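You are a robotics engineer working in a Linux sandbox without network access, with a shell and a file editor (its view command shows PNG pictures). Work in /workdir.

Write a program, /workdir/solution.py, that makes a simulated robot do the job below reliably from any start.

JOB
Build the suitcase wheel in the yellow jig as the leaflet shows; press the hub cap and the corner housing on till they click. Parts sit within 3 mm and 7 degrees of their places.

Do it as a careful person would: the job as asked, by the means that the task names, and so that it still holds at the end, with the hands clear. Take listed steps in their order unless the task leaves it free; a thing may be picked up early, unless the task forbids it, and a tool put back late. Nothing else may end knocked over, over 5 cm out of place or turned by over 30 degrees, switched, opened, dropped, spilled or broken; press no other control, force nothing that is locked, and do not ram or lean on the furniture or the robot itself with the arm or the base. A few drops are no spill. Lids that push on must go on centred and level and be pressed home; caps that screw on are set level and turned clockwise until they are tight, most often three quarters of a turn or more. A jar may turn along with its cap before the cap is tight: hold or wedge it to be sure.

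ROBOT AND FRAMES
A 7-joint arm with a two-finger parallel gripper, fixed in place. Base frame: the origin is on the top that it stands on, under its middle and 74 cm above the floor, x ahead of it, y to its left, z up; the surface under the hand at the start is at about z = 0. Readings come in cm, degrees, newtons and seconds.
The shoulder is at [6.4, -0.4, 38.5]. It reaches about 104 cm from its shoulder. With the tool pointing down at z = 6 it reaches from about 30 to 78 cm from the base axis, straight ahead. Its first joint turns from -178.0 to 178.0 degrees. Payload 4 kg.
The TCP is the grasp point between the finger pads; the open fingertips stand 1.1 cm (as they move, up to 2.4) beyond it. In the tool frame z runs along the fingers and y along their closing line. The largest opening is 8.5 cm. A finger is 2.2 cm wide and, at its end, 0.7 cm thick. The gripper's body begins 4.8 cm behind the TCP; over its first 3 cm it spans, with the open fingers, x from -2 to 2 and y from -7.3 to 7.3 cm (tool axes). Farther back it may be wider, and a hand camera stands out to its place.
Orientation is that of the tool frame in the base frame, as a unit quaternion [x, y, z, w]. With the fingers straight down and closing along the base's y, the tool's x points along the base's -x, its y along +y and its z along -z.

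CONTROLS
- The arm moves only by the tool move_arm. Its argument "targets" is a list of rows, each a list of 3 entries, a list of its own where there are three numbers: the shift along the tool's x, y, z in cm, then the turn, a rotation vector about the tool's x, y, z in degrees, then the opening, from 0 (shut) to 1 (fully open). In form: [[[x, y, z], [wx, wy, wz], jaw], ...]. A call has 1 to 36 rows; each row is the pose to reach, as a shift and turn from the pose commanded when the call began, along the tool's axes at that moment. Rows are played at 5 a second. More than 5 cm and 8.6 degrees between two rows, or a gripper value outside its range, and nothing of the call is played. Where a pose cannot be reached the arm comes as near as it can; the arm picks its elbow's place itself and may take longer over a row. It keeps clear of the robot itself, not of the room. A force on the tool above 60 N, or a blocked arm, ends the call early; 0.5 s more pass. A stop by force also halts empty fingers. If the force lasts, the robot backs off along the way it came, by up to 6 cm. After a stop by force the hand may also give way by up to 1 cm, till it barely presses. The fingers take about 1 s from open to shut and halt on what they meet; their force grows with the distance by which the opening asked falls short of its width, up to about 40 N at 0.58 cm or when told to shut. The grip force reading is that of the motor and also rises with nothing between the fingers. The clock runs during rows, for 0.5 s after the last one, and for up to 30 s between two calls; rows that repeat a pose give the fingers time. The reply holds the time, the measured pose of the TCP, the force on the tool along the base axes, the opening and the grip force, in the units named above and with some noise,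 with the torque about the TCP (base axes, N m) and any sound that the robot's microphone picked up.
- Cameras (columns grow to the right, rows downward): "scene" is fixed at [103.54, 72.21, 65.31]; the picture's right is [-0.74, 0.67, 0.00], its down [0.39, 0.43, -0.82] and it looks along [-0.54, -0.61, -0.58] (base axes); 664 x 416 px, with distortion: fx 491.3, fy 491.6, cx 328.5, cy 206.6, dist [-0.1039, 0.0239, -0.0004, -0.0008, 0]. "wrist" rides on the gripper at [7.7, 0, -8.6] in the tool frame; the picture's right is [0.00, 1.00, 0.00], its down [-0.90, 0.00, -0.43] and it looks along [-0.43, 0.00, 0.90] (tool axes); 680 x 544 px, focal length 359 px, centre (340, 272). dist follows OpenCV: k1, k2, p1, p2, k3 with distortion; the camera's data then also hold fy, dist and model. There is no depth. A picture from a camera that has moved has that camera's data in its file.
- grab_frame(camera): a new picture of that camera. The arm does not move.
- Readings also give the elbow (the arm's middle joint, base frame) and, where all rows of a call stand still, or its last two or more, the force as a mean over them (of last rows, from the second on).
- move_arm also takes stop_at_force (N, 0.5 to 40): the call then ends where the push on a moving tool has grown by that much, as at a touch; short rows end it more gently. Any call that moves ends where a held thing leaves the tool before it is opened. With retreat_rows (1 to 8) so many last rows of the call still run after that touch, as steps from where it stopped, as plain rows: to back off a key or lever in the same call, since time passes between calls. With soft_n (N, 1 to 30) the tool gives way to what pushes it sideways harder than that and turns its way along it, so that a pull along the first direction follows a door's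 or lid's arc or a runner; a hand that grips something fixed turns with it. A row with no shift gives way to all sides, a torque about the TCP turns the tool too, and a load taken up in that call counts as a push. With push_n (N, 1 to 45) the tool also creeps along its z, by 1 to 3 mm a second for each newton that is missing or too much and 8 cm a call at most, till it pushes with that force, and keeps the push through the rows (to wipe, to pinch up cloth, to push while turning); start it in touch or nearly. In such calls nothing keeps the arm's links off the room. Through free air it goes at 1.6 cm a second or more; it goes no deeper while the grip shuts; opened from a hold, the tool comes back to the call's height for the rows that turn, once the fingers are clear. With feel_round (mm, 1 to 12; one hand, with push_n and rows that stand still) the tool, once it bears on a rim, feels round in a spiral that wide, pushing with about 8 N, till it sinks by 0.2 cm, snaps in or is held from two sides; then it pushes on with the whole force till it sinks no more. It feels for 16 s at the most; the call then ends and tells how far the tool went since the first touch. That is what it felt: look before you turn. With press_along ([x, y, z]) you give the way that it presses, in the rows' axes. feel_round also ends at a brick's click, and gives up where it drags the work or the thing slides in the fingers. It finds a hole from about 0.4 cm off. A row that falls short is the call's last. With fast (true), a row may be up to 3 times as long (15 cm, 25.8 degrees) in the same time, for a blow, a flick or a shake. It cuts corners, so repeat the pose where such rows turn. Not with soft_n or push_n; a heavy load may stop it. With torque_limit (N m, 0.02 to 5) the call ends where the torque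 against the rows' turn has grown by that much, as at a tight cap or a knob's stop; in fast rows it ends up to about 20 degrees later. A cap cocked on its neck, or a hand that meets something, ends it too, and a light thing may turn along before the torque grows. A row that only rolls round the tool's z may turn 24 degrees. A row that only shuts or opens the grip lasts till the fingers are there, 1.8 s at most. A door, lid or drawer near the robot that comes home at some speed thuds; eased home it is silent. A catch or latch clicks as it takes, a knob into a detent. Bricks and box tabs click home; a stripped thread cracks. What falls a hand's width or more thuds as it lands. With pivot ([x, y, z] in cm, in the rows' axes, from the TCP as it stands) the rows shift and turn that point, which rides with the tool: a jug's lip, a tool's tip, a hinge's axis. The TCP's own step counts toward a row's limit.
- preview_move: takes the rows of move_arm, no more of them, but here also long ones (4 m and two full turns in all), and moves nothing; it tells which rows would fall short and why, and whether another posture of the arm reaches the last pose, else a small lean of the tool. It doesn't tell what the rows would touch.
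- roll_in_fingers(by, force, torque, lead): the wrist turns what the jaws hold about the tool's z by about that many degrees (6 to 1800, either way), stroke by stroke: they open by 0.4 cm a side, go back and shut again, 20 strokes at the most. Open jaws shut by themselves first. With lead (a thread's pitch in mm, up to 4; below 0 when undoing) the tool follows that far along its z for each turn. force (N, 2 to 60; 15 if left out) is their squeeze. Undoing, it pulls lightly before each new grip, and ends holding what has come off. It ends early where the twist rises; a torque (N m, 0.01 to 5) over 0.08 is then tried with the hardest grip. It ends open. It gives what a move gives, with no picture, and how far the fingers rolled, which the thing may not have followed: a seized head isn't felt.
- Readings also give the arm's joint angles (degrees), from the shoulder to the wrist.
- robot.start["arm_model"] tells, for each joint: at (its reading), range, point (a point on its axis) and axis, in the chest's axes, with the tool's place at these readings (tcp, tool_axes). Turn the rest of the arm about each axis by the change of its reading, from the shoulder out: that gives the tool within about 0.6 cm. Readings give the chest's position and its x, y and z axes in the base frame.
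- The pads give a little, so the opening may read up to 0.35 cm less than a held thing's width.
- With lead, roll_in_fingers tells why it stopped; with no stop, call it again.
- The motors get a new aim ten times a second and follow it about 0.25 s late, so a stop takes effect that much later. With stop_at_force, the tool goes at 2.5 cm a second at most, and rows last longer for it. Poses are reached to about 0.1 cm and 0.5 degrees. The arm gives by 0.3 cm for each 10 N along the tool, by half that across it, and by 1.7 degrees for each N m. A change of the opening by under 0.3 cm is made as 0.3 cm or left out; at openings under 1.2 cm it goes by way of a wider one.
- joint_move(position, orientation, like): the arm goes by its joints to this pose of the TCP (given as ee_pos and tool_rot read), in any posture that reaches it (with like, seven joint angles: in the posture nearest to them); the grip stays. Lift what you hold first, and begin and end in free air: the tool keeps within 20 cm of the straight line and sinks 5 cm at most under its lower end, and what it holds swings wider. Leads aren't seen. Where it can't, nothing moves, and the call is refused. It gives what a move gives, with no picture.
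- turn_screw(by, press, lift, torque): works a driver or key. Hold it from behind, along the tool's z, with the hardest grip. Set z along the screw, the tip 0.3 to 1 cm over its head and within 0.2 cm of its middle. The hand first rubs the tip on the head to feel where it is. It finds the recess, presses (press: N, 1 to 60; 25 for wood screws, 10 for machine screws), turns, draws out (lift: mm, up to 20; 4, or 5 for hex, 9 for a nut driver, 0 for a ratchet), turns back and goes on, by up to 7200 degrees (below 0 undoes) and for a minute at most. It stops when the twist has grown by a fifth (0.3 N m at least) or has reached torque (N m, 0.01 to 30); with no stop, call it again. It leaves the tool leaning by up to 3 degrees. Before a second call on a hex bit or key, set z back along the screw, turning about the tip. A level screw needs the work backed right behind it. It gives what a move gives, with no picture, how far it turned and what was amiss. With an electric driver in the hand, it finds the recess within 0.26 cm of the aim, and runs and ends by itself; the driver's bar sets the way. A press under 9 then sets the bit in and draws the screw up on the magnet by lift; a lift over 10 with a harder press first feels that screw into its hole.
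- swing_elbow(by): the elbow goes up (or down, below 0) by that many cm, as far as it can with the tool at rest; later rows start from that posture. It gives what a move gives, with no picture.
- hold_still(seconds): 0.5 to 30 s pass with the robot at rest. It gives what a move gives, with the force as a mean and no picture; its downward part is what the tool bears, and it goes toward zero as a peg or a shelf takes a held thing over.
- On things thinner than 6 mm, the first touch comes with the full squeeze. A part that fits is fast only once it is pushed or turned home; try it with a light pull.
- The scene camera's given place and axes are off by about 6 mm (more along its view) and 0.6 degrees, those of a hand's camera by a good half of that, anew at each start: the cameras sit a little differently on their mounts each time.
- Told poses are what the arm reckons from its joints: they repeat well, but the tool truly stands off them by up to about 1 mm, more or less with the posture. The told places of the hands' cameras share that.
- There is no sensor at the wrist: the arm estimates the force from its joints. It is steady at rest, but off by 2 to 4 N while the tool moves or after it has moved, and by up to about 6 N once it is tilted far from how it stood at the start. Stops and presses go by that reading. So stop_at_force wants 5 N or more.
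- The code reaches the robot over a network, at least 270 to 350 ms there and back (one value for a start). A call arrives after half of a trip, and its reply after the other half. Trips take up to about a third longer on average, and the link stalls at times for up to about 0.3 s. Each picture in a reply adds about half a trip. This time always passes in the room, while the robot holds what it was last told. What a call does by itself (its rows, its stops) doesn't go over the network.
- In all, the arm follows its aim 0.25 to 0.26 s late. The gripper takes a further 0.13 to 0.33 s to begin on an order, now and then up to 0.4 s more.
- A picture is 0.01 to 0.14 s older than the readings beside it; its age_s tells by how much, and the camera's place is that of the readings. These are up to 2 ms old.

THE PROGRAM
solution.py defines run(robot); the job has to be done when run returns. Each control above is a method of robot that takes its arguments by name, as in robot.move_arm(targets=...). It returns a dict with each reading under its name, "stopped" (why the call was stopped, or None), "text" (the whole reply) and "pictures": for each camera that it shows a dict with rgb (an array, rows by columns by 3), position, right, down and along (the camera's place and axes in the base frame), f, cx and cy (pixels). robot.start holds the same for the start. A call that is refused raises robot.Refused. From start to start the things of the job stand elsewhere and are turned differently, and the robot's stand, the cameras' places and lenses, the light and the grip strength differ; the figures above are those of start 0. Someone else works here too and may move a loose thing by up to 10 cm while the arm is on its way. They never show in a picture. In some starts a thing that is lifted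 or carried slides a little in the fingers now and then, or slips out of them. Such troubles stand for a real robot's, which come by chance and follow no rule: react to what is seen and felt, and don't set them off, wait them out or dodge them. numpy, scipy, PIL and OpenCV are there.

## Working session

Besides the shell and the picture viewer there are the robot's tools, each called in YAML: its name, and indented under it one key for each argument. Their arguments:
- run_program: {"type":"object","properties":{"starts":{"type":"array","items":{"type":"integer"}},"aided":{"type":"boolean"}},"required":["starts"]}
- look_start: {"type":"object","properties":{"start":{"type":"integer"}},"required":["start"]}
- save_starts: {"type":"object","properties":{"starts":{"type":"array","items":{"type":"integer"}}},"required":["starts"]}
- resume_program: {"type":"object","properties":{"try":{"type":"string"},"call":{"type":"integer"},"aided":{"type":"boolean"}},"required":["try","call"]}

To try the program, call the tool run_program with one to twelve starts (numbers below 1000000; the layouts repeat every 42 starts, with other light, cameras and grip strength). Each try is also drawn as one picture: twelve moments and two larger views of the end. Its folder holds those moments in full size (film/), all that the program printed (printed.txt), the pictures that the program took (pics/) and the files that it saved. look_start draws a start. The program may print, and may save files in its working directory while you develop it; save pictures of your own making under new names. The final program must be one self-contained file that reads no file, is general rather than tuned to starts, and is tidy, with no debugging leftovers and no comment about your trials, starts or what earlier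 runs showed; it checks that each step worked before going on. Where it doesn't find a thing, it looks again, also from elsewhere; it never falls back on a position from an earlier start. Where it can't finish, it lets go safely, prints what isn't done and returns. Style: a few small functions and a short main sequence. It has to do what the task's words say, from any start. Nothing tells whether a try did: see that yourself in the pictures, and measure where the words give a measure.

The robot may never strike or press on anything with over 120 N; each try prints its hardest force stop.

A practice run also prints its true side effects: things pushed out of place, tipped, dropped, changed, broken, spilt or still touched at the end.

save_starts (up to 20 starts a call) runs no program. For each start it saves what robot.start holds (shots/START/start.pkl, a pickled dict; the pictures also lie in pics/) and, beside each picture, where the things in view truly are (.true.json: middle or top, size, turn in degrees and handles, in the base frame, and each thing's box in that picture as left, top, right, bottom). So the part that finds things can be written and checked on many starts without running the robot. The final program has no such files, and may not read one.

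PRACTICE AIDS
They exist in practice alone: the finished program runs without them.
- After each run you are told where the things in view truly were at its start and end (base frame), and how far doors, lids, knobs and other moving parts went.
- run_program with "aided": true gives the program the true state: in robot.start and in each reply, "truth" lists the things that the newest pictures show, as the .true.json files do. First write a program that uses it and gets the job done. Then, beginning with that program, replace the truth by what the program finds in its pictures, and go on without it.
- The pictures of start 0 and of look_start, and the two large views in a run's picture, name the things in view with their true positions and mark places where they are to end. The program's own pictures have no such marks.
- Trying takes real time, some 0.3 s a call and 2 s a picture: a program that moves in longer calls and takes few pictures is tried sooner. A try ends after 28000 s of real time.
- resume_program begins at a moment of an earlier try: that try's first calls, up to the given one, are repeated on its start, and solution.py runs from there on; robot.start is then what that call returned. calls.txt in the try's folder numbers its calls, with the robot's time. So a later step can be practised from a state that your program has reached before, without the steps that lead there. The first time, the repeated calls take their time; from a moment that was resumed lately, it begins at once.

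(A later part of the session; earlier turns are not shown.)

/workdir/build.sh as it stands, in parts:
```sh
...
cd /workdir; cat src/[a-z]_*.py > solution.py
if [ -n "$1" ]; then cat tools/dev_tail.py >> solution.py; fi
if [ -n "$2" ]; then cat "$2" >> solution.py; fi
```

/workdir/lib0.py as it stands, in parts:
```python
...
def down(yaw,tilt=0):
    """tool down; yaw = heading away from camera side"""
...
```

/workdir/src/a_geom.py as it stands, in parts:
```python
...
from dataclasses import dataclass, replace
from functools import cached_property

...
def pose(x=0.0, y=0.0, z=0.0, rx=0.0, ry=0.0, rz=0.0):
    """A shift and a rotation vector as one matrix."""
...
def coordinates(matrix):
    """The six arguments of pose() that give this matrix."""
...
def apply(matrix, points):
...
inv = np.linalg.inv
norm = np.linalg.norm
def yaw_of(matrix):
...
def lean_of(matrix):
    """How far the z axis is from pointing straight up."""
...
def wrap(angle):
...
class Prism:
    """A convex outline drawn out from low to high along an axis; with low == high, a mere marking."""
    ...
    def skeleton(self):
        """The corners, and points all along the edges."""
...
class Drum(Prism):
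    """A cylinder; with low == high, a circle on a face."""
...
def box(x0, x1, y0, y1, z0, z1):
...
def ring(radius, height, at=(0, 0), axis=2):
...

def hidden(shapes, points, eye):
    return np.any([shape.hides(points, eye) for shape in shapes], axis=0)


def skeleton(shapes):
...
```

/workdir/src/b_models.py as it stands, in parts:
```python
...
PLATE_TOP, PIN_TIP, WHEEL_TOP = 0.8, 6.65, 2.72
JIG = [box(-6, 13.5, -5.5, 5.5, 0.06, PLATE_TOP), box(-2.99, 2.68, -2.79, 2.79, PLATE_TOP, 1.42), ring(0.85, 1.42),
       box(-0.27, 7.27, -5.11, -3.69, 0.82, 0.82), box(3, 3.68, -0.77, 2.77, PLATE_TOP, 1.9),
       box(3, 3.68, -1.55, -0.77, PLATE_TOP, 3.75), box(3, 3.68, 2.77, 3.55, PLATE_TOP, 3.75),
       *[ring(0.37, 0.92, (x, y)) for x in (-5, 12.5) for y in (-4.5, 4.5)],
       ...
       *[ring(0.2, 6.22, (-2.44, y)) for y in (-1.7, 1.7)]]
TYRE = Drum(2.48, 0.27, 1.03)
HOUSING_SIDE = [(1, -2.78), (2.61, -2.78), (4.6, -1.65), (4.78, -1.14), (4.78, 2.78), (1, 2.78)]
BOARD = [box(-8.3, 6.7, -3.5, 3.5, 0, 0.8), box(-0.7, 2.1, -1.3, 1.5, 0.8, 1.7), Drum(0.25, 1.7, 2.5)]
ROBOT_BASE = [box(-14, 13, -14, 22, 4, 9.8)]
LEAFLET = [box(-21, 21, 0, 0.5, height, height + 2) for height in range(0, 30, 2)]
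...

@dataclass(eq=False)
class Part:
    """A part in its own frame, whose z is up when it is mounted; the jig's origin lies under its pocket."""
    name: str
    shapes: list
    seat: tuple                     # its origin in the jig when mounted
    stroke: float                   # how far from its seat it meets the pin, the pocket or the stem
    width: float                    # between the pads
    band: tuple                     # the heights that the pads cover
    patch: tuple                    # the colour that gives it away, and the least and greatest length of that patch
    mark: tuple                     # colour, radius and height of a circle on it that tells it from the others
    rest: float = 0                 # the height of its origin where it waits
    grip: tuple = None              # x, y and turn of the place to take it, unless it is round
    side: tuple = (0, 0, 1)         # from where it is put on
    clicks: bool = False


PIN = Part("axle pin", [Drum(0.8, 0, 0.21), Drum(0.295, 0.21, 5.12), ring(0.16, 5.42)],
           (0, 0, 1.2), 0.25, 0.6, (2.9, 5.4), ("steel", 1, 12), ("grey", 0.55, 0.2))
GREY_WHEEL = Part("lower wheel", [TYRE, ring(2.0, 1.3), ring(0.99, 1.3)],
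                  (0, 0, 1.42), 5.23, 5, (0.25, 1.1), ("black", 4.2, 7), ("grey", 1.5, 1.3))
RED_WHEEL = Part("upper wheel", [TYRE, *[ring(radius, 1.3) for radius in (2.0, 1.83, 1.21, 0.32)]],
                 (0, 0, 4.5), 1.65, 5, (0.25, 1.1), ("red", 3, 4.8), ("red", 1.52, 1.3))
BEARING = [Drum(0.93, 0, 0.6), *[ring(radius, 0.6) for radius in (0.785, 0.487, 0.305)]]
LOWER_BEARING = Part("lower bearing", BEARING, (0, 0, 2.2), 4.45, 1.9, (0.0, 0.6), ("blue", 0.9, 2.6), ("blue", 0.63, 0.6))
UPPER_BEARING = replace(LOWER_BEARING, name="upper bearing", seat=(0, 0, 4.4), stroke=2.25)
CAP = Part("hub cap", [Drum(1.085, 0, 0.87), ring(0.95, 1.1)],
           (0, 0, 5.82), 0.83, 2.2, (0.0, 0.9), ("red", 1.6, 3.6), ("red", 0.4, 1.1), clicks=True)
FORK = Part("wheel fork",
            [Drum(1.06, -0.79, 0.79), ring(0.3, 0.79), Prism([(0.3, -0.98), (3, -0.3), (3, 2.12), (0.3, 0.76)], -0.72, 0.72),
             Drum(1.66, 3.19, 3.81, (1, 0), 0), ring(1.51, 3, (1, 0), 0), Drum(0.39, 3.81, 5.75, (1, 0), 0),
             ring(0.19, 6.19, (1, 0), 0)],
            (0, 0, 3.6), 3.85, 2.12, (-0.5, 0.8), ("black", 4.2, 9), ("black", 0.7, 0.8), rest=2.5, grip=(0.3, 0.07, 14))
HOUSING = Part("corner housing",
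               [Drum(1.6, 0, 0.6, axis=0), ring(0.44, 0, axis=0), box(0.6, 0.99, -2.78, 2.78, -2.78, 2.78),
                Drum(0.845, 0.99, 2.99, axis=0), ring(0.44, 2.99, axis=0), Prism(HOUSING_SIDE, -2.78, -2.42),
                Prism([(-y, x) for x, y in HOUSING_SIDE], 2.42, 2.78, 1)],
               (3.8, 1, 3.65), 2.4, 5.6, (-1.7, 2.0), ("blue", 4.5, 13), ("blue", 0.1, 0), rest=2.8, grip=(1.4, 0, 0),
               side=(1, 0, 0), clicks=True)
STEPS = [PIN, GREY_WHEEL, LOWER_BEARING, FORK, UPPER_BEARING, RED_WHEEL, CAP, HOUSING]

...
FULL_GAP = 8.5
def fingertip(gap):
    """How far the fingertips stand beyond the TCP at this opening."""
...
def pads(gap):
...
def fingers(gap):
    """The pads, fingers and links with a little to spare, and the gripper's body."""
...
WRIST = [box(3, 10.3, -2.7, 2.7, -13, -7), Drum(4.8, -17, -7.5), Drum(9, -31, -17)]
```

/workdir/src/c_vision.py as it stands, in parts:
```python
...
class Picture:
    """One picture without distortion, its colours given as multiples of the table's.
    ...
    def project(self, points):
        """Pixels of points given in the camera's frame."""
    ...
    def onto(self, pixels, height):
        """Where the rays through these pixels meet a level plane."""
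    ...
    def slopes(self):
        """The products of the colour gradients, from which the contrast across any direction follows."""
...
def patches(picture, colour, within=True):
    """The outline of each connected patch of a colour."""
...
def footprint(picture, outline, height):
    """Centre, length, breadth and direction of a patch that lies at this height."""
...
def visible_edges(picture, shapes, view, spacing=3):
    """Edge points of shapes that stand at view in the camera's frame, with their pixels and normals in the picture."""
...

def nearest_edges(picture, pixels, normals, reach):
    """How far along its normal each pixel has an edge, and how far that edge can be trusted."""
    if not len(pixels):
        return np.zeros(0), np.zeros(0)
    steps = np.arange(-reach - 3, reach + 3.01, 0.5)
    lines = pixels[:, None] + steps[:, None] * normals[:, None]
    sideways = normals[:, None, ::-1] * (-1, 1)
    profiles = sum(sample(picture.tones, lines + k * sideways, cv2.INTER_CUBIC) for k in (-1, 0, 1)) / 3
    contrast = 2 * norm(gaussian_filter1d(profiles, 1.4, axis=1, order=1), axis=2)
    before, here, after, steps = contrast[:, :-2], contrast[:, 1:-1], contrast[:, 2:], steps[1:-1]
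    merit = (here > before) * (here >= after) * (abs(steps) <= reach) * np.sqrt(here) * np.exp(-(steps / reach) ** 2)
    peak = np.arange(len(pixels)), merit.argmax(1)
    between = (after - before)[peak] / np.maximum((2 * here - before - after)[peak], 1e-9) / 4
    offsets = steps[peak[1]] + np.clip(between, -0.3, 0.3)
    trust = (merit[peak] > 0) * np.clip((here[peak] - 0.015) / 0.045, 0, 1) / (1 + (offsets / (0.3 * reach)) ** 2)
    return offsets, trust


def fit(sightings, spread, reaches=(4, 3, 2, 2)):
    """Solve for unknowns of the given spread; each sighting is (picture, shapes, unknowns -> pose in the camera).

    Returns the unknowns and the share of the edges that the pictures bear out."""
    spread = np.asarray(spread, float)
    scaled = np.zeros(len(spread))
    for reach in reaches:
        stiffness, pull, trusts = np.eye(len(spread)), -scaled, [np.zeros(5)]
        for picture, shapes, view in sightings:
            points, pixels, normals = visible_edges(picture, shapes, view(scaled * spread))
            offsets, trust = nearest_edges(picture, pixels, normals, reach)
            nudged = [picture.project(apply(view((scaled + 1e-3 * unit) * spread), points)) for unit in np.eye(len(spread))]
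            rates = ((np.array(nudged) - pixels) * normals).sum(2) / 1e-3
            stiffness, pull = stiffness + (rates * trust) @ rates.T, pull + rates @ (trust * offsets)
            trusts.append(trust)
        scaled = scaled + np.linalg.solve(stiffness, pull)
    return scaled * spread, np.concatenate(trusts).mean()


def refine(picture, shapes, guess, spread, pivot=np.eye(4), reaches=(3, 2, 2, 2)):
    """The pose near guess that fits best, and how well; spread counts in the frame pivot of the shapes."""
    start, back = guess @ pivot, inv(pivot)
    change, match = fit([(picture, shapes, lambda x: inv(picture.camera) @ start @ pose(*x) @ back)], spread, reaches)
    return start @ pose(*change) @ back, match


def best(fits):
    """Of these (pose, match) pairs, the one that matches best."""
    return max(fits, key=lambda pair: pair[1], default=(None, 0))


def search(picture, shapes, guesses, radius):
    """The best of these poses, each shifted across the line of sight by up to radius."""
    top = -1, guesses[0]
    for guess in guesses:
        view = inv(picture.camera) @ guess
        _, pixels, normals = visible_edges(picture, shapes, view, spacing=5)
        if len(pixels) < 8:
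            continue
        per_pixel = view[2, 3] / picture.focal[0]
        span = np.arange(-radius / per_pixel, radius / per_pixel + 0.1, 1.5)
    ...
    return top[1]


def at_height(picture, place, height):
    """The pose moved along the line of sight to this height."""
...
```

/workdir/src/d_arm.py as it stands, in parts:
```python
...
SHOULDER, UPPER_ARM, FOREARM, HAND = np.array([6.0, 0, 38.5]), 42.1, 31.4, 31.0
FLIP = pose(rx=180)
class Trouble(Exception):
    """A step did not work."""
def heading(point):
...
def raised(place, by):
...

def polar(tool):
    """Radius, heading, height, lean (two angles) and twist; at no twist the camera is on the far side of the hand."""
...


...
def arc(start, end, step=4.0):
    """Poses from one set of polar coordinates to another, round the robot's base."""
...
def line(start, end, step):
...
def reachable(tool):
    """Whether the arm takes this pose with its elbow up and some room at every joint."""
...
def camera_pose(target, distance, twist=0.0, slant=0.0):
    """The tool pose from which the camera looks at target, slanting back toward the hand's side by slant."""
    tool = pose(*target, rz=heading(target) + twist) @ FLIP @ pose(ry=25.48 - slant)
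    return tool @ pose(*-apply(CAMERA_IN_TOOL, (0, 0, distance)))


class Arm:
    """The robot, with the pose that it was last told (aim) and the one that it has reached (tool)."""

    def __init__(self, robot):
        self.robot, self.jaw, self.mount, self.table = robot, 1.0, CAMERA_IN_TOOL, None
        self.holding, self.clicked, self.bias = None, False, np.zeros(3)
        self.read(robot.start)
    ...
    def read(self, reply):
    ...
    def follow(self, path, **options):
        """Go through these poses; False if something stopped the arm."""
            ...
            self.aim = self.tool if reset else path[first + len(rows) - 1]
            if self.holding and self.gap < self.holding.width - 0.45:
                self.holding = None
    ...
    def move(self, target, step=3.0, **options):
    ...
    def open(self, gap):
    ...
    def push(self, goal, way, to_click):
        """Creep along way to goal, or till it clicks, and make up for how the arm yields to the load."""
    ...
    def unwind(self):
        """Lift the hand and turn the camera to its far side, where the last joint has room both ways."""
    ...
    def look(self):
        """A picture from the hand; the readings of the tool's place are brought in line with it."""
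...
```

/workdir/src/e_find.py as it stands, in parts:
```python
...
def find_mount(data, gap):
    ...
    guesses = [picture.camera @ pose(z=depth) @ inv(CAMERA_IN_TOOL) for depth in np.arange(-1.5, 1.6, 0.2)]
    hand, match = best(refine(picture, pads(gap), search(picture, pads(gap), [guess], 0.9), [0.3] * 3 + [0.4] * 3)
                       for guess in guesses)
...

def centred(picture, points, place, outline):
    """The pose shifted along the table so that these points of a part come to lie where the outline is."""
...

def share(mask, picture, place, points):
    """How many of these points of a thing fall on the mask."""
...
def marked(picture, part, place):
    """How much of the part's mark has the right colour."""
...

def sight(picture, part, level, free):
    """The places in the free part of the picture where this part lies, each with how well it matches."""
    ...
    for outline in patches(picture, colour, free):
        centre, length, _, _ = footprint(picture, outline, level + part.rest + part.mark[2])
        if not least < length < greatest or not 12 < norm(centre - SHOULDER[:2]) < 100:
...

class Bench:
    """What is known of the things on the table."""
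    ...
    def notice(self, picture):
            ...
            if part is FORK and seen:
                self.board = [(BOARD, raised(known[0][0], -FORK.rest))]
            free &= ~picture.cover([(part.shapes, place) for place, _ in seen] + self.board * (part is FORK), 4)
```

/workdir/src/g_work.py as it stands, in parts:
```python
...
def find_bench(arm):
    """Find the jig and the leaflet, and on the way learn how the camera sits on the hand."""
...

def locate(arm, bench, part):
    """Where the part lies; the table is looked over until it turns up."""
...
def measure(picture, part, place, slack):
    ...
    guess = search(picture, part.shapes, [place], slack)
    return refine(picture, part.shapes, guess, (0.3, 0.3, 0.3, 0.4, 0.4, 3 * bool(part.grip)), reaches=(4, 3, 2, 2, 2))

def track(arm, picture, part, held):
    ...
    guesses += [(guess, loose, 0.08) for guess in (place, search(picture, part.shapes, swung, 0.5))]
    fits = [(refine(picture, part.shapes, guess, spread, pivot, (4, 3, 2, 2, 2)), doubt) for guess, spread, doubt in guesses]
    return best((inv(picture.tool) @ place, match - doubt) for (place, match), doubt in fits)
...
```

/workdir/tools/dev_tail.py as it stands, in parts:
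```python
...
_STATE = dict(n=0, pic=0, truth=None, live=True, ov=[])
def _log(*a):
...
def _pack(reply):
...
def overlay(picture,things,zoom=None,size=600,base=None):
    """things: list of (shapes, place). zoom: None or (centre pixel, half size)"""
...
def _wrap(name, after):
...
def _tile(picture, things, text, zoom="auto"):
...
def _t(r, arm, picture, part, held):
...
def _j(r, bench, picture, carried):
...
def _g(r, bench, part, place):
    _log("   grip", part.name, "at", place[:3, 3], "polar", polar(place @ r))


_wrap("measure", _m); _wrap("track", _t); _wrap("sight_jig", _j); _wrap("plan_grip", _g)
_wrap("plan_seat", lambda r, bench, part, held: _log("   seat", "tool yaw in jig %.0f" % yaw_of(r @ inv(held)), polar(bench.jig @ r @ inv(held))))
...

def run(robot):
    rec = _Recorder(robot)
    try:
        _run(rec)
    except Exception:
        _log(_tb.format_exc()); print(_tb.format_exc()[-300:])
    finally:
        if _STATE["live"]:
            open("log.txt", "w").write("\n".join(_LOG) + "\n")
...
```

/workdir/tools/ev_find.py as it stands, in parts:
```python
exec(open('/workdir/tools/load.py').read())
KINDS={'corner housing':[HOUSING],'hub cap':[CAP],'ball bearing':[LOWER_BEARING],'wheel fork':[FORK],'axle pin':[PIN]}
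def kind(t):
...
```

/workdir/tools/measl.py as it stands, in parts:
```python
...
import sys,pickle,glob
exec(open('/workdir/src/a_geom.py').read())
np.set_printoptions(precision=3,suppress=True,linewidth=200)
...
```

View /tmp/a.jpg

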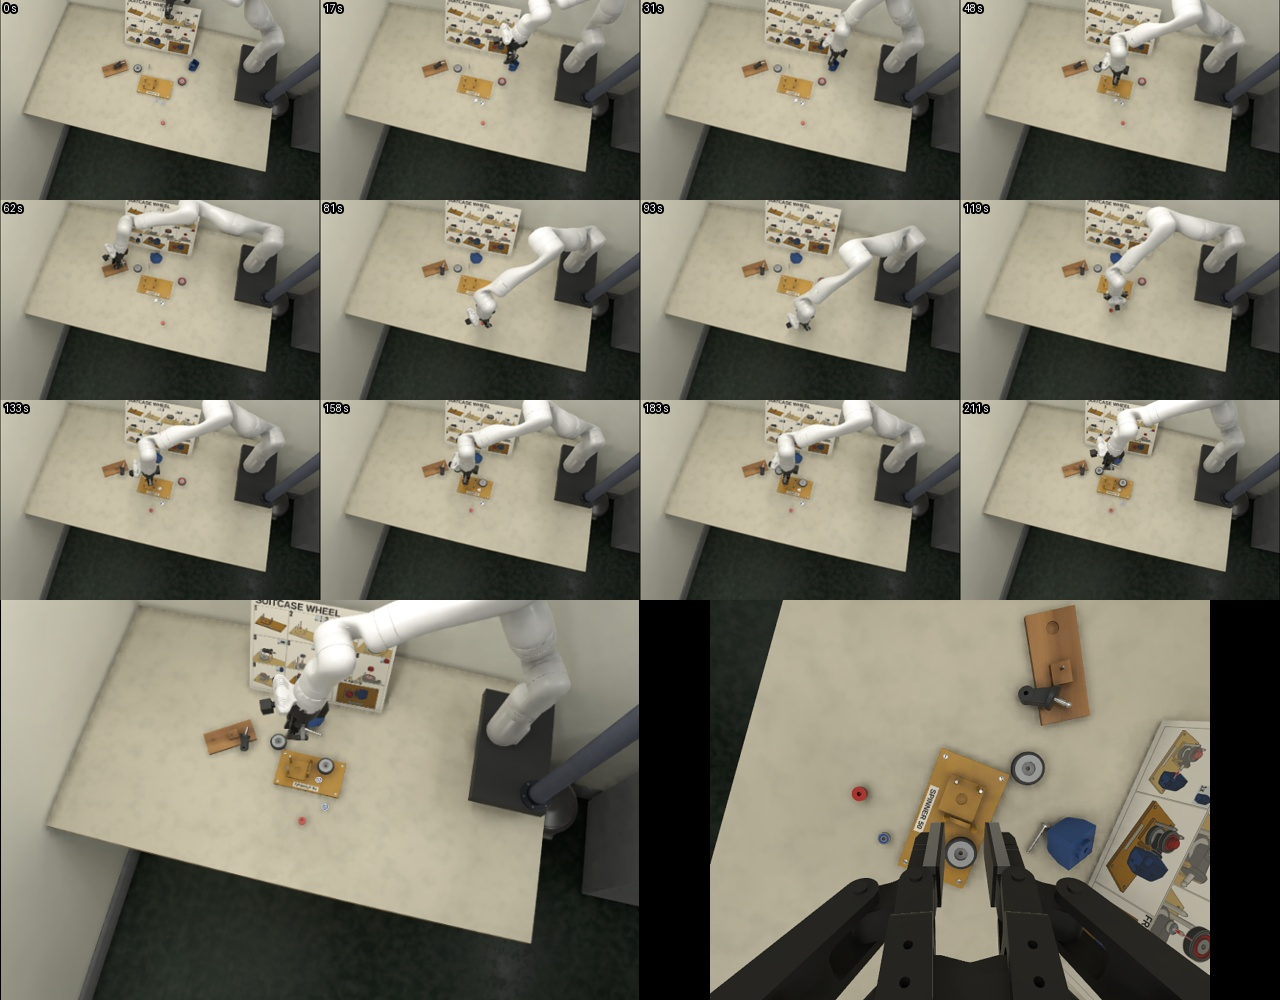

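```bash
cd /workdir
python3 - <<'E'
def sub(f,a,b):
    s=open(f).read(); assert s.count(a)==1,(f,a,s.count(a)); open(f,'w').write(s.replace(a,b))
sub('src/b_models.py','''TYRE = Drum(2.48, 0.27, 1.03)
''','''TYRE, GREY_FACE, RED_FACE = Drum(2.48, 0.27, 1.03), (2.0, 0.99), (2.0, 1.83, 1.21, 0.32)
''')
sub('src/b_models.py','[TYRE, ring(2.0, 1.3), ring(0.99, 1.3)]','[TYRE, *rings(GREY_FACE, 1.3), *rings(RED_FACE, 0)]')
sub('src/b_models.py','[TYRE, *[ring(radius, 1.3) for radius in (2.0, 1.83, 1.21, 0.32)]]','[TYRE, *rings(RED_FACE, 1.3), *rings(GREY_FACE, 0)]')
sub('src/b_models.py','*[ring(radius, 0.6) for radius in (0.785, 0.487, 0.305)]]','*rings((0.785, 0.487, 0.305), 0.6)]')
sub('src/b_models.py','[Drum(1.085, 0, 0.87), ring(0.95, 1.1)]','[Drum(1.085, 0, 0.87), ring(0.95, 1.1), ring(0.3, 0)]')
sub('src/b_models.py','ring(0.3, 0.79), Prism','ring(0.3, 0.79), ring(0.3, -0.79), Prism')
sub('src/a_geom.py','''def hidden(''','''def rings(radii, height):
    return [ring(radius, height) for radius in radii]


def hidden(''')
sub('src/c_vision.py','''def refine(picture, shapes, guess, spread, pivot=np.eye(4), reaches=(3, 2, 2, 2)):
    """The pose near guess that fits best, and how well; spread counts in the frame pivot of the shapes."""
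    start, back = guess @ pivot, inv(pivot)
    change, match = fit([(picture, shapes, lambda x: inv(picture.camera) @ start @ pose(*x) @ back)], spread, reaches)
    return start @ pose(*change) @ back, match
''','')
s=open('src/c_vision.py').read()
i=s.index('def fit('); j=s.index('def best(')
s=s[:i]+'''def refine(pictures, shapes, guess, spread, pivot=np.eye(4), reaches=(4, 3, 2, 2, 2)):
    """The pose near guess that fits the pictures best, and the share of its edges that they bear out.

    spread tells how far the guess may be off, in the coordinates of the frame pivot of the shapes."""
    start, back, scaled = guess @ pivot, inv(pivot), np.zeros(6)
    for reach in reaches:
        stiffness, pull, trusts = np.eye(6), -scaled, [np.zeros(5)]
        places = [start @ pose(*(scaled + nudge) * spread) @ back for nudge in 1e-3 * np.eye(7, 6, -1)]
        for picture in pictures:
            view, *nudged = inv(picture.camera) @ places
            points, pixels, normals = visible_edges(picture, shapes, view)
            offsets, trust = nearest_edges(picture, pixels, normals, reach)
            rates = np.array([((picture.project(apply(other, points)) - pixels) * normals).sum(1) for other in nudged]) / 1e-3
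            stiffness, pull = stiffness + (rates * trust) @ rates.T, pull + rates @ (trust * offsets)
            trusts.append(trust)
        scaled = scaled + np.linalg.solve(stiffness, pull)
    return start @ pose(*scaled * spread) @ back, np.concatenate(trusts).mean()


'''+s[j:]
open('src/c_vision.py','w').write(s)
import re,glob
for f in glob.glob('src/*.py')+['tools/dev_tail.py']:
    s=open(f).read(); s=s.replace('refine(picture,','refine([picture],').replace(', reaches=(4, 3, 2, 2, 2))',')').replace(', reaches=(4, 3, 2, 2))',')').replace('pivot, (4, 3, 2, 2, 2))','pivot)')
    open(f,'w').write(s)
sub('src/e_find.py','[0.3] * 3 + [0.4] * 3)','[0.3] * 3 + [0.4] * 3, reaches=(3, 2, 2, 2))')
sub('src/c_vision.py','''pivot=np.eye(4)):
    """The pose near''','''pivot=np.eye(4), reaches=(4, 3, 2, 2, 2)):
    """The pose near''')
sub('src/e_find.py','''class Bench:''','''def resting(part, turned, spot):
    """The part, turned like this, with its middle over the spot and its lowest point on it."""
    points = apply(turned, skeleton(part.shapes))
    return pose(*np.subtract(spot, np.r_[points[:, :2].mean(0), points[:, 2].min()])) @ turned


def accounted(picture, part, place, patch):
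    """How much of the contrast in and about the part lies on the edges that it would have at this place."""
    _, pixels, _ = visible_edges(picture, part.shapes, inv(picture.camera) @ place, spacing=1.5)
    edges = np.zeros(patch.shape, np.uint8)
    edges[tuple(pixels.round().astype(int).T[::-1])] = 1
    contrast = (picture.slopes[..., 0] + picture.slopes[..., 2]) * (picture.cover([(part.shapes, place)], 2) | patch)
    return (contrast * cv2.dilate(edges, np.ones((5, 5), np.uint8))).sum() / (contrast.sum() + 1e-9)


def recognise(pictures, part, outline, level):
    """The pose, whichever way up, in which the part best explains a patch of the first picture, and how well."""
    first, points = pictures[0], skeleton(part.shapes)
    patch = cv2.fillPoly(np.zeros(first.tones.shape[:2], np.uint8), [outline], 1) > 0
    spot, guesses = (*footprint(first, outline, level + 1)[0], level), []
    for turn in Rotation.random(2500 if part.grip else 500, random_state=0).as_rotvec(degrees=True):
        place = centred(first, points, resting(part, pose(0, 0, 0, *turn), spot), outline)
        cover = first.cover([(part.shapes, place)], 0)
        guesses.append((place, np.count_nonzero(cover & patch) / np.count_nonzero(cover | patch)))
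    spread, middle = (0.5, 0.5, 0.5, 10, 10, 10 * bool(part.grip)), pose(*points.mean(0))
    fits = [refine([first], part.shapes, search(first, part.shapes, [place], 0.6), spread, middle, (7, 5, 4, 3, 2))
            for place, _ in sorted(guesses, key=lambda pair: -pair[1])[:50]]
    fits = [refine(pictures, part.shapes, place, spread, middle, (7, 5, 4, 3, 2, 2))
            for place, _ in sorted(fits, key=lambda pair: -pair[1])[:20]]
    return best((place, match * accounted(first, part, place, patch)) for place, match in fits)


class Bench:''')
E
grep -n "refine(" src/*.py | cut -c1-190
cat > /tmp/r.py <<'E'
exec(open('/workdir/tools/load.py').read())
import glob
from multiprocessing import Pool
byname={p.name:p for p in STEPS}
def job(a):
    f,k=a; d=pickle.load(open(f+'/drops.pkl','rb'))[k]; part=byname[d['part']]
    p=Picture(d['data'],d['table'],d['hand'],d['mount']); p.screens=[(fingers(d['gap']),p.tool)]
    free=~p.cover([(LEAFLET,d['leaflet']),(ROBOT_BASE,np.eye(4))]+p.screens,4)
    col='black' if 'wheel' in part.name else part.patch[0]
    lo,hi=(4.2,9) if 'wheel' in part.name else part.patch[1:]
    c=[(norm(fp[0]-d['at'][:2]),o) for o in patches(p,col,free) for fp in [footprint(p,o,1)] if lo<fp[1]<hi]
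    res=[]
    for _,o in sorted(c,key=lambda x:x[0])[:2]:
        t=time.time(); place,m=recognise([p],part,o,d['jig'][2,3]); res.append((m,place,time.time()-t))
        if m>.4: break
    if not res: return part.name,None
    m,place,t=max(res,key=lambda r:r[0])
    img=overlay(p,[(part.shapes,place)],'auto',200)
    cv2.putText(img,f"{f[14:]} {m:.2f} low{apply(place,skeleton(part.shapes))[:,2].min():.1f} {t:.0f}s",(2,12),0,0.42,(0,255,255),1)
    cv2.putText(img,f"up {place[2,:3].round(2)}",(2,195),0,0.42,(0,255,255),1)
    return part.name,img
jobs=[(f,k) for f in sorted(glob.glob('runs/019_start*')) for k,d in enumerate(pickle.load(open(f+'/drops.pkl','rb'))) if d['part']!='axle pin']
rows={}
for n,img in Pool(2).map(job,jobs,1):
    if img is not None: rows.setdefault(n,[]).append(img)
n=8
cv2.imwrite('/tmp/a.jpg',np.vstack([np.hstack((r+[r[0]*0]*n)[:n]) for r in rows.values()]))
E
export OMP_NUM_THREADS=1; time python3 /tmp/r.py
```

```text
src/c_vision.py:134:def refine(pictures, shapes, guess, spread, pivot=np.eye(4), reaches=(4, 3, 2, 2, 2)):
src/e_find.py:10:    hand, match = best(refine([picture], pads(gap), search(picture, pads(gap), [guess], 0.9), [0.3] * 3 + [0.4] * 3, reaches=(3, 2, 2, 2))
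src/e_find.py:24:    return best(refine([picture], JIG, search(picture, JIG, [guess], 1.5), (1, 1, 1, 0.5, 0.5, 3), reaches=(9, 6, 4, 3, 2))
src/e_find.py:76:        place, match = refine([picture], part.shapes, place, (0.3, 0.3, 0.2, 0, 0, 5 * bool(part.grip)))
src/e_find.py:107:    fits = [refine([first], part.shapes, search(first, part.shapes, [place], 0.6), spread, middle, (7, 5, 4, 3, 2))
src/e_find.py:109:    fits = [refine(pictures, part.shapes, place, spread, middle, (7, 5, 4, 3, 2, 2))
src/g_work.py:54:    return refine([picture], part.shapes, guess, (0.3, 0.3, 0.3, 0.4, 0.4, 3 * bool(part.grip)))
src/g_work.py:67:    fits = [(refine([picture], part.shapes, guess, spread, pivot), doubt) for guess, spread, doubt in guesses]
src/g_work.py:120:    jig, match = refine([picture], JIG, bench.jig, (0.2, 0.2, 0.2, 0.3, 0.3, 0.3), reaches=(7, 5, 3, 2, 2))
real	0m39.791s
user	1m17.180s
sys	0m0.395s
```

View /tmp/a.jpg

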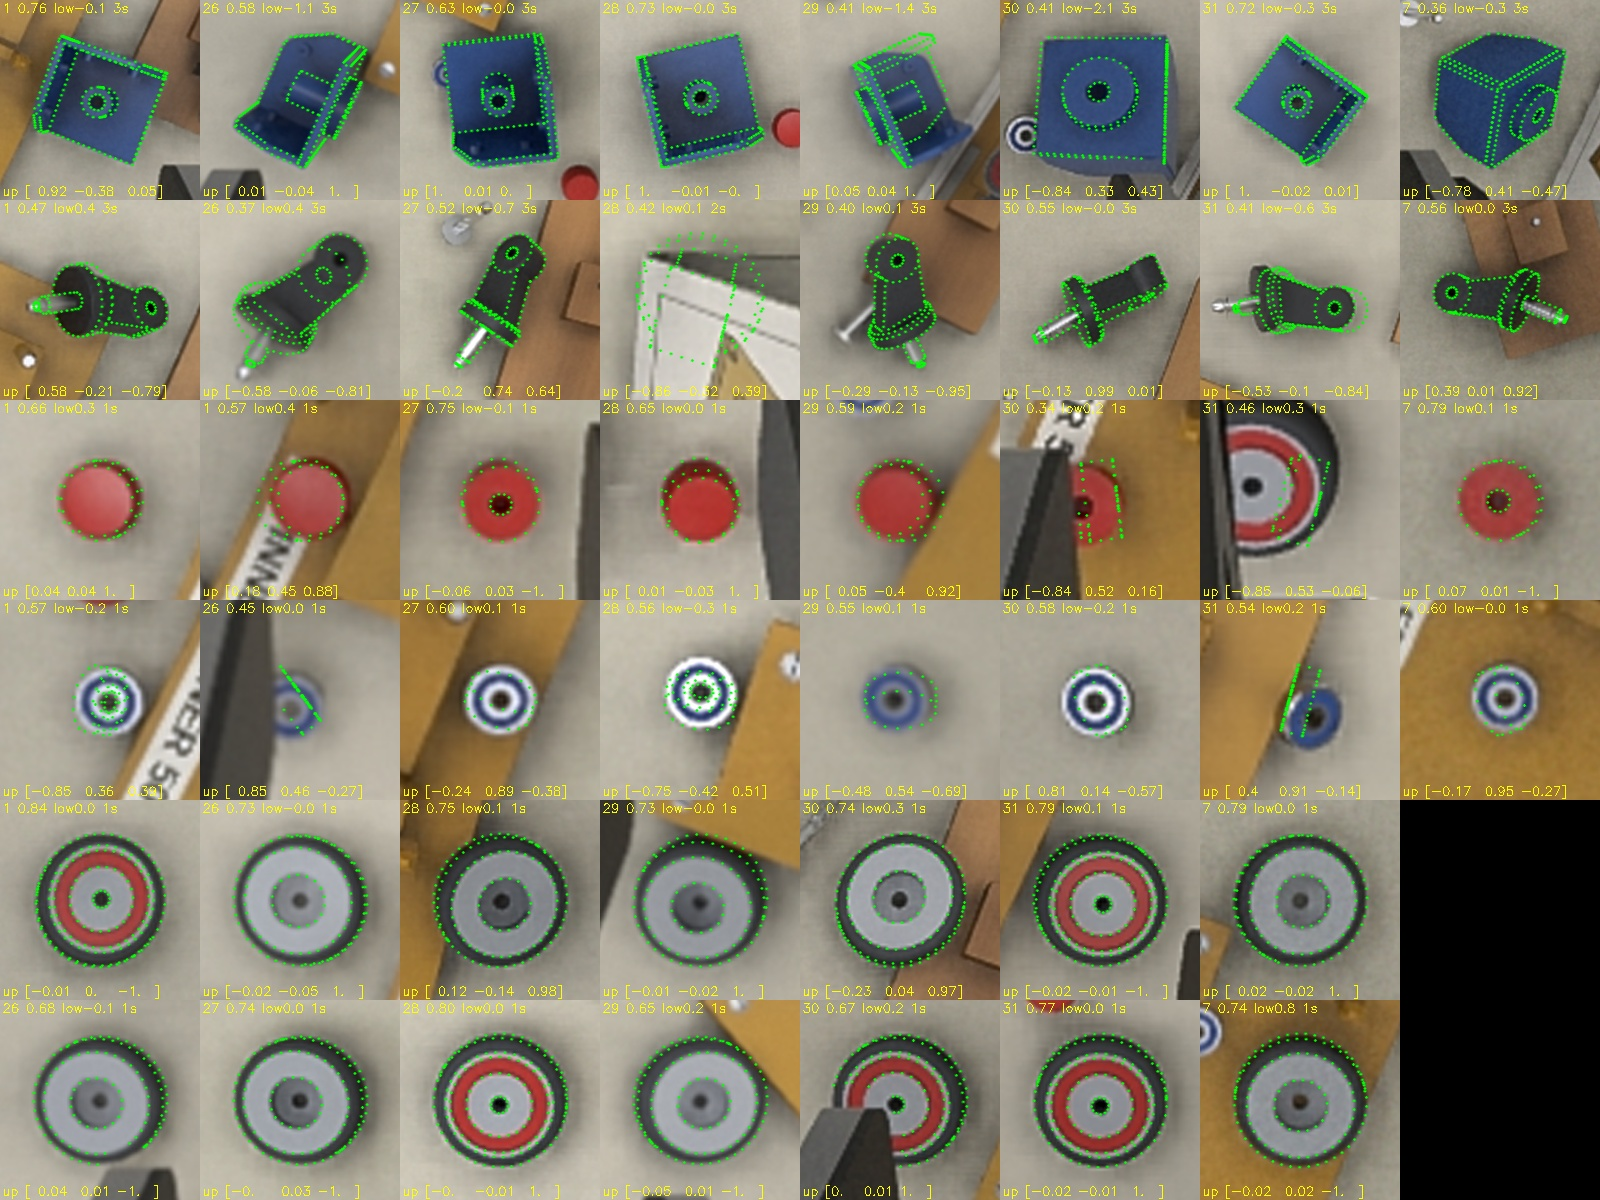

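```bash
cd /workdir; cp -r src /tmp/src_018b; python3 - <<'E'
def sub(f,a,b):
    s=open(f).read(); assert s.count(a)==1,(f,a,s.count(a)); open(f,'w').write(s.replace(a,b))
def between(f,a,b,new):
    s=open(f).read(); i=s.index(a); j=s.index(b,i) if b else len(s); open(f,'w').write(s[:i]+new+s[j:])
# ---- models
f='src/b_models.py'
sub(f,'''JIG = [box(-6, 13.5, -5.5, 5.5, 0.06, PLATE_TOP), box(-2.99, 2.68, -2.79, 2.79, PLATE_TOP, 1.42), ring(0.85, 1.42),
       box(-0.27, 7.27, -5.11, -3.69, 0.82, 0.82), box(3, 3.68, -0.77, 2.77, PLATE_TOP, 1.9),
''','''LABEL = box(-0.27, 7.27, -5.11, -3.69, 0.82, 0.82)
JIG = [box(-6, 13.5, -5.5, 5.5, 0.06, PLATE_TOP), box(-2.99, 2.68, -2.79, 2.79, PLATE_TOP, 1.42), ring(0.85, 1.42),
       LABEL, box(3, 3.68, -0.77, 2.77, PLATE_TOP, 1.9),
''')
between(f,'@dataclass(eq=False)','CAMERA_IN_TOOL','''@dataclass(eq=False)
class Part:
    """A part in its own frame, whose z is up when it is mounted; the jig's origin lies under its pocket."""
    name: str
    shapes: list
    seat: tuple                     # its origin in the jig when mounted
    stroke: float                   # how far from its seat it meets the pin, the pocket or the stem
    width: float                    # between the pads
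    band: tuple                     # the heights that the pads cover
    patch: tuple                    # the colour that gives it away, and the least and greatest length of that patch
    mark: tuple                     # colour, radius and height of a circle on it that tells it from the others
    handles: list                   # to turn it over: frames with y between the pads, each with its width
    rests: list                     # turns in which it stays put on the table, the nearest to upright first
    height: float = 0               # of its origin where it waits
    grip: tuple = None              # x, y and turn of the place to take it, unless it is round
    side: tuple = (0, 0, 1)         # from where it is put on
    clicks: bool = False

    @cached_property
    def points(self):
        return skeleton(self.shapes)


ON_RIM = [pose(), pose(ry=90), pose(ry=-90), pose(ry=180)]
PIN = Part("axle pin", [Drum(0.8, 0, 0.21), Drum(0.295, 0.21, 5.12), ring(0.16, 5.42)],
           (0, 0, 1.2), 0.25, 0.6, (2.9, 5.4), ("steel", 1, 12), ("grey", 0.55, 0.2),
           [(pose(z=2.2), 0.6), (pose(z=3.2), 0.6), (pose(z=4.2), 0.6)], [pose(), pose(ry=95), pose(ry=-95)])
GREY_WHEEL = Part("lower wheel", [TYRE, *rings(GREY_FACE, 1.3), *rings(RED_FACE, 0)],
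                  (0, 0, 1.42), 5.23, 5, (0.25, 1.1), ("black", 4.2, 7), ("grey", 1.5, 1.3), [(pose(z=0.65), 5)], ON_RIM)
RED_WHEEL = replace(GREY_WHEEL, name="upper wheel", shapes=[TYRE, *rings(RED_FACE, 1.3), *rings(GREY_FACE, 0)],
                    seat=(0, 0, 4.5), stroke=1.65, mark=("red", 1.52, 1.3))
LOWER_BEARING = Part("lower bearing", [Drum(0.93, 0, 0.6), *rings((0.785, 0.487, 0.305), 0.6)],
                     (0, 0, 2.2), 4.45, 1.9, (0.0, 0.6), ("blue", 0.9, 2.6), ("blue", 0.63, 0.6), [(pose(z=0.3), 1.9)], ON_RIM)
UPPER_BEARING = replace(LOWER_BEARING, name="upper bearing", seat=(0, 0, 4.4), stroke=2.25)
CAP = Part("hub cap", [Drum(1.085, 0, 0.87), ring(0.95, 1.1), ring(0.3, 0)],
           (0, 0, 5.82), 0.83, 2.2, (0.0, 0.9), ("red", 1.6, 3.6), ("red", 0.4, 1.1), [(pose(z=0.45), 2.2)], ON_RIM,
           clicks=True)
FORK = Part("wheel fork",
            [Drum(1.06, -0.79, 0.79), ring(0.3, 0.79), ring(0.3, -0.79),
             Prism([(0.3, -0.98), (3, -0.3), (3, 2.12), (0.3, 0.76)], -0.72, 0.72),
             Drum(1.66, 3.19, 3.81, (1, 0), 0), ring(1.51, 3, (1, 0), 0), Drum(0.39, 3.81, 5.75, (1, 0), 0),
             ring(0.19, 6.19, (1, 0), 0)],
            (0, 0, 3.6), 3.85, 2.12, (-0.5, 0.8), ("black", 4.2, 9), ("black", 0.7, 0.8),
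            [(pose(5.2, 1, rx=roll), 0.8) for roll in range(0, 180, 10)],
            [pose(ry=-11), pose(rx=-90), pose(rx=90), pose(rx=180, ry=0)], height=2.5, grip=(0.3, 0.07, 14))
HOUSING = Part("corner housing",
               [Drum(1.6, 0, 0.6, axis=0), ring(0.44, 0, axis=0), box(0.6, 0.99, -2.78, 2.78, -2.78, 2.78),
                Drum(0.845, 0.99, 2.99, axis=0), ring(0.44, 2.99, axis=0), Prism(HOUSING_SIDE, -2.78, -2.42),
                Prism([(-y, x) for x, y in HOUSING_SIDE], 2.42, 2.78, 1)],
               (3.8, 1, 3.65), 2.4, 5.6, (-1.7, 2.0), ("blue", 4.5, 13), ("blue", 0.1, 0),
               [(pose(0.8), 5.6), (pose(0.8, rx=90), 5.6)], [pose(), pose(ry=-90), pose(rx=-90)],
               height=2.8, grip=(1.4, 0, 0), side=(1, 0, 0), clicks=True)
STEPS = [PIN, GREY_WHEEL, LOWER_BEARING, FORK, UPPER_BEARING, RED_WHEEL, CAP, HOUSING]

''')
# ---- vision
f='src/c_vision.py'
sub(f,'''def nearest_edges(''','''def edge_mask(picture, things, margin):
    """A mask of the pixels near the visible edges of these (shapes, place) pairs."""
    mask = np.zeros(picture.tones.shape[:2], np.uint8)
    for shapes, place in things:
        _, pixels, _ = visible_edges(picture, shapes, inv(picture.camera) @ place, spacing=1.5)
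        mask[tuple(pixels.round().astype(int).T[::-1])] = 1
    return cv2.dilate(mask, np.ones((2 * margin + 1,) * 2, np.uint8)) > 0


def nearest_edges(''')
# ---- arm
f='src/d_arm.py'
sub(f,'''def polar(tool):''','''def backed(tool, by):
    return tool @ pose(z=-by)


def slope_of(tool):
    """How far the fingers are from pointing straight down."""
    return 180 - lean_of(tool)


def polar(tool):''')
sub(f,'''    """The robot, with the pose that it was last told (aim) and the one that it has reached (tool)."""''',
'''    """The robot: the pose that it was last told (aim), the one that it has reached (tool), and what it holds.

    holding is the width of the part between the pads, held that part's pose in the tool's frame."""''')
sub(f,'self.holding, self.clicked, self.bias = None, False, np.zeros(3)','self.holding, self.held, self.clicked, self.bias = None, None, False, np.zeros(3)')
sub(f,'self.gap < self.holding.width - 0.45','self.gap < self.holding - 0.45')
# ---- find
f='src/e_find.py'
s=open(f).read().replace('part.rest','part.height').replace('FORK.rest','FORK.height').replace('skeleton(part.shapes)','part.points'); open(f,'w').write(s)
between(f,'def centred(','def share(','''def centred(picture, part, place, outline):
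    """The pose shifted along the table so that the part comes to lie where the outline is."""
    for _ in range(2):
        boxes = picture.pixels(apply(place, part.points)), outline
        have, want = picture.onto(np.array([(box.min(0) + box.max(0)) / 2 for box in boxes]), place[2, 3])
        place = pose(*want - have) @ place
    return place


''')
between(f,'def sight(',None,'''def suspects(picture, part, free, height):
    """The patches in the free part of the picture that have the part's colour and size: outline, centre and length."""
    colour, least, greatest = part.patch
    found = [(outline, *footprint(picture, outline, height)[:2]) for outline in patches(picture, colour, free)]
    return [(outline, centre, length) for outline, centre, length in found
            if least < length < greatest and 12 < norm(centre - SHOULDER[:2]) < 100]


def sight(picture, part, level, free):
    """The places in the free part of the picture where this part waits upright, each with how well it matches."""
    found, height = [], level + part.height
    for outline, centre, length in suspects(picture, part, free, height + part.mark[2]):
        guesses = [centred(picture, part, pose(*centre, height, rz=turn), outline)
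                   for turn in range(0, 360, 10 if part.grip else 360)]
        place = at_height(picture, search(picture, part.shapes, guesses, max(0.7, length / 4)), height)
        place, match = refine([picture], part.shapes, place, (0.3, 0.3, 0.2, 0, 0, 5 * bool(part.grip)))
        explained = picture.cover([(part.shapes, place)], 5)[outline[:, 1], outline[:, 0]].mean()
        found.append((place, match * explained * marked(picture, part, place) * share(free, picture, place, part.points) ** 2))
    return [pair for pair in found if pair[1] > 0.33]


def resting(part, turned, spot):
    """The part, turned like this, with its middle over the spot and its lowest point on it."""
    points = apply(turned, part.points)
    return pose(*np.subtract(spot, np.r_[points[:, :2].mean(0), points[:, 2].min()])) @ turned


def accounted(picture, part, place, patch):
    """How much of the contrast in the part and in its patch lies on the edges that it has at this place."""
    contrast = (picture.slopes[..., 0] + picture.slopes[..., 2]) * (picture.cover([(part.shapes, place)], 2) | patch)
    return contrast[edge_mask(picture, [(part.shapes, place)], 1)].sum() / (contrast.sum() + 1e-9)


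def recognise(pictures, part, outline, level):
    """The pose, whichever way up, in which the part best explains a patch of the first picture, and how well."""
    first, guesses = pictures[0], []
    patch = cv2.fillPoly(np.zeros(first.tones.shape[:2], np.uint8), [outline], 1) > 0
    centre, length, _, _ = footprint(first, outline, level + 1)
    for turn in Rotation.random(3000 if part.grip else 300, random_state=0).as_rotvec(degrees=True):
        place = centred(first, part, resting(part, pose(0, 0, 0, *turn), (*centre, level)), outline)
        cover = first.cover([(part.shapes, place)], 0)
        guesses.append((place, np.count_nonzero(cover & patch) / np.count_nonzero(cover | patch)))
    spread, middle = (0.5, 0.5, 0.5, 10, 10, 10 * bool(part.grip)), pose(*part.points.mean(0))
    slack = 0.6 + abs(np.ptp(part.points, axis=0).max() - length) / 2
    fits = [refine([first], part.shapes, search(first, part.shapes, [place], slack), spread, middle, (7, 5, 3, 2))
            for place, _ in ranked(guesses)[:300]]
    fits = [(place, match * accounted(first, part, place, patch)) for place, match in fits]
    fits = [refine(pictures, part.shapes, place, spread, middle, (7, 5, 4, 3, 2, 2)) for place, _ in ranked(fits)[:30]]
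    return best((place, match * accounted(first, part, place, patch)) for place, match in fits)


class Bench:
    """What is known of the things on the table; astray tells whereabouts a part was dropped or put down."""

    def __init__(self, jig, leaflet):
        self.jig, self.leaflet, self.board = jig, leaflet, []
        self.loose = {part: [] for part in (HOUSING, RED_WHEEL, CAP, LOWER_BEARING, GREY_WHEEL, FORK, PIN)}
        self.mounted, self.astray = [], {}

    def stack(self):
        return [(part.shapes, self.jig @ pose(*part.seat)) for part in self.mounted]

    def surroundings(self):
        return [(LEAFLET, self.leaflet), (ROBOT_BASE, np.eye(4))]

    def fixed(self):
        return [(JIG, self.jig)] + self.surroundings() + self.stack()

    def obstacles(self):
        """Points all over the things on the table."""
        loose = [(part.shapes, place) for part, found in self.loose.items() for place, _ in found]
        return np.vstack([apply(place, skeleton(shapes)) for shapes, place in self.fixed() + self.board + loose])

    def places(self, part):
        return next(found for kind, found in self.loose.items() if kind.shapes is part.shapes)

    def forget(self, place):
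        for found in self.loose.values():
            found[:] = [pair for pair in found if norm((pair[0] - place)[:2, 3]) > 1]

    def notice(self, picture):
        """Bring the places of the loose parts up to date with a picture."""
        free = ~picture.cover(self.fixed() + picture.screens, 4)
        for part, known in self.loose.items():
            if all(step in self.mounted for step in STEPS if step.shapes is part.shapes):
                continue
            seen = sight(picture, part, self.jig[2, 3], free)
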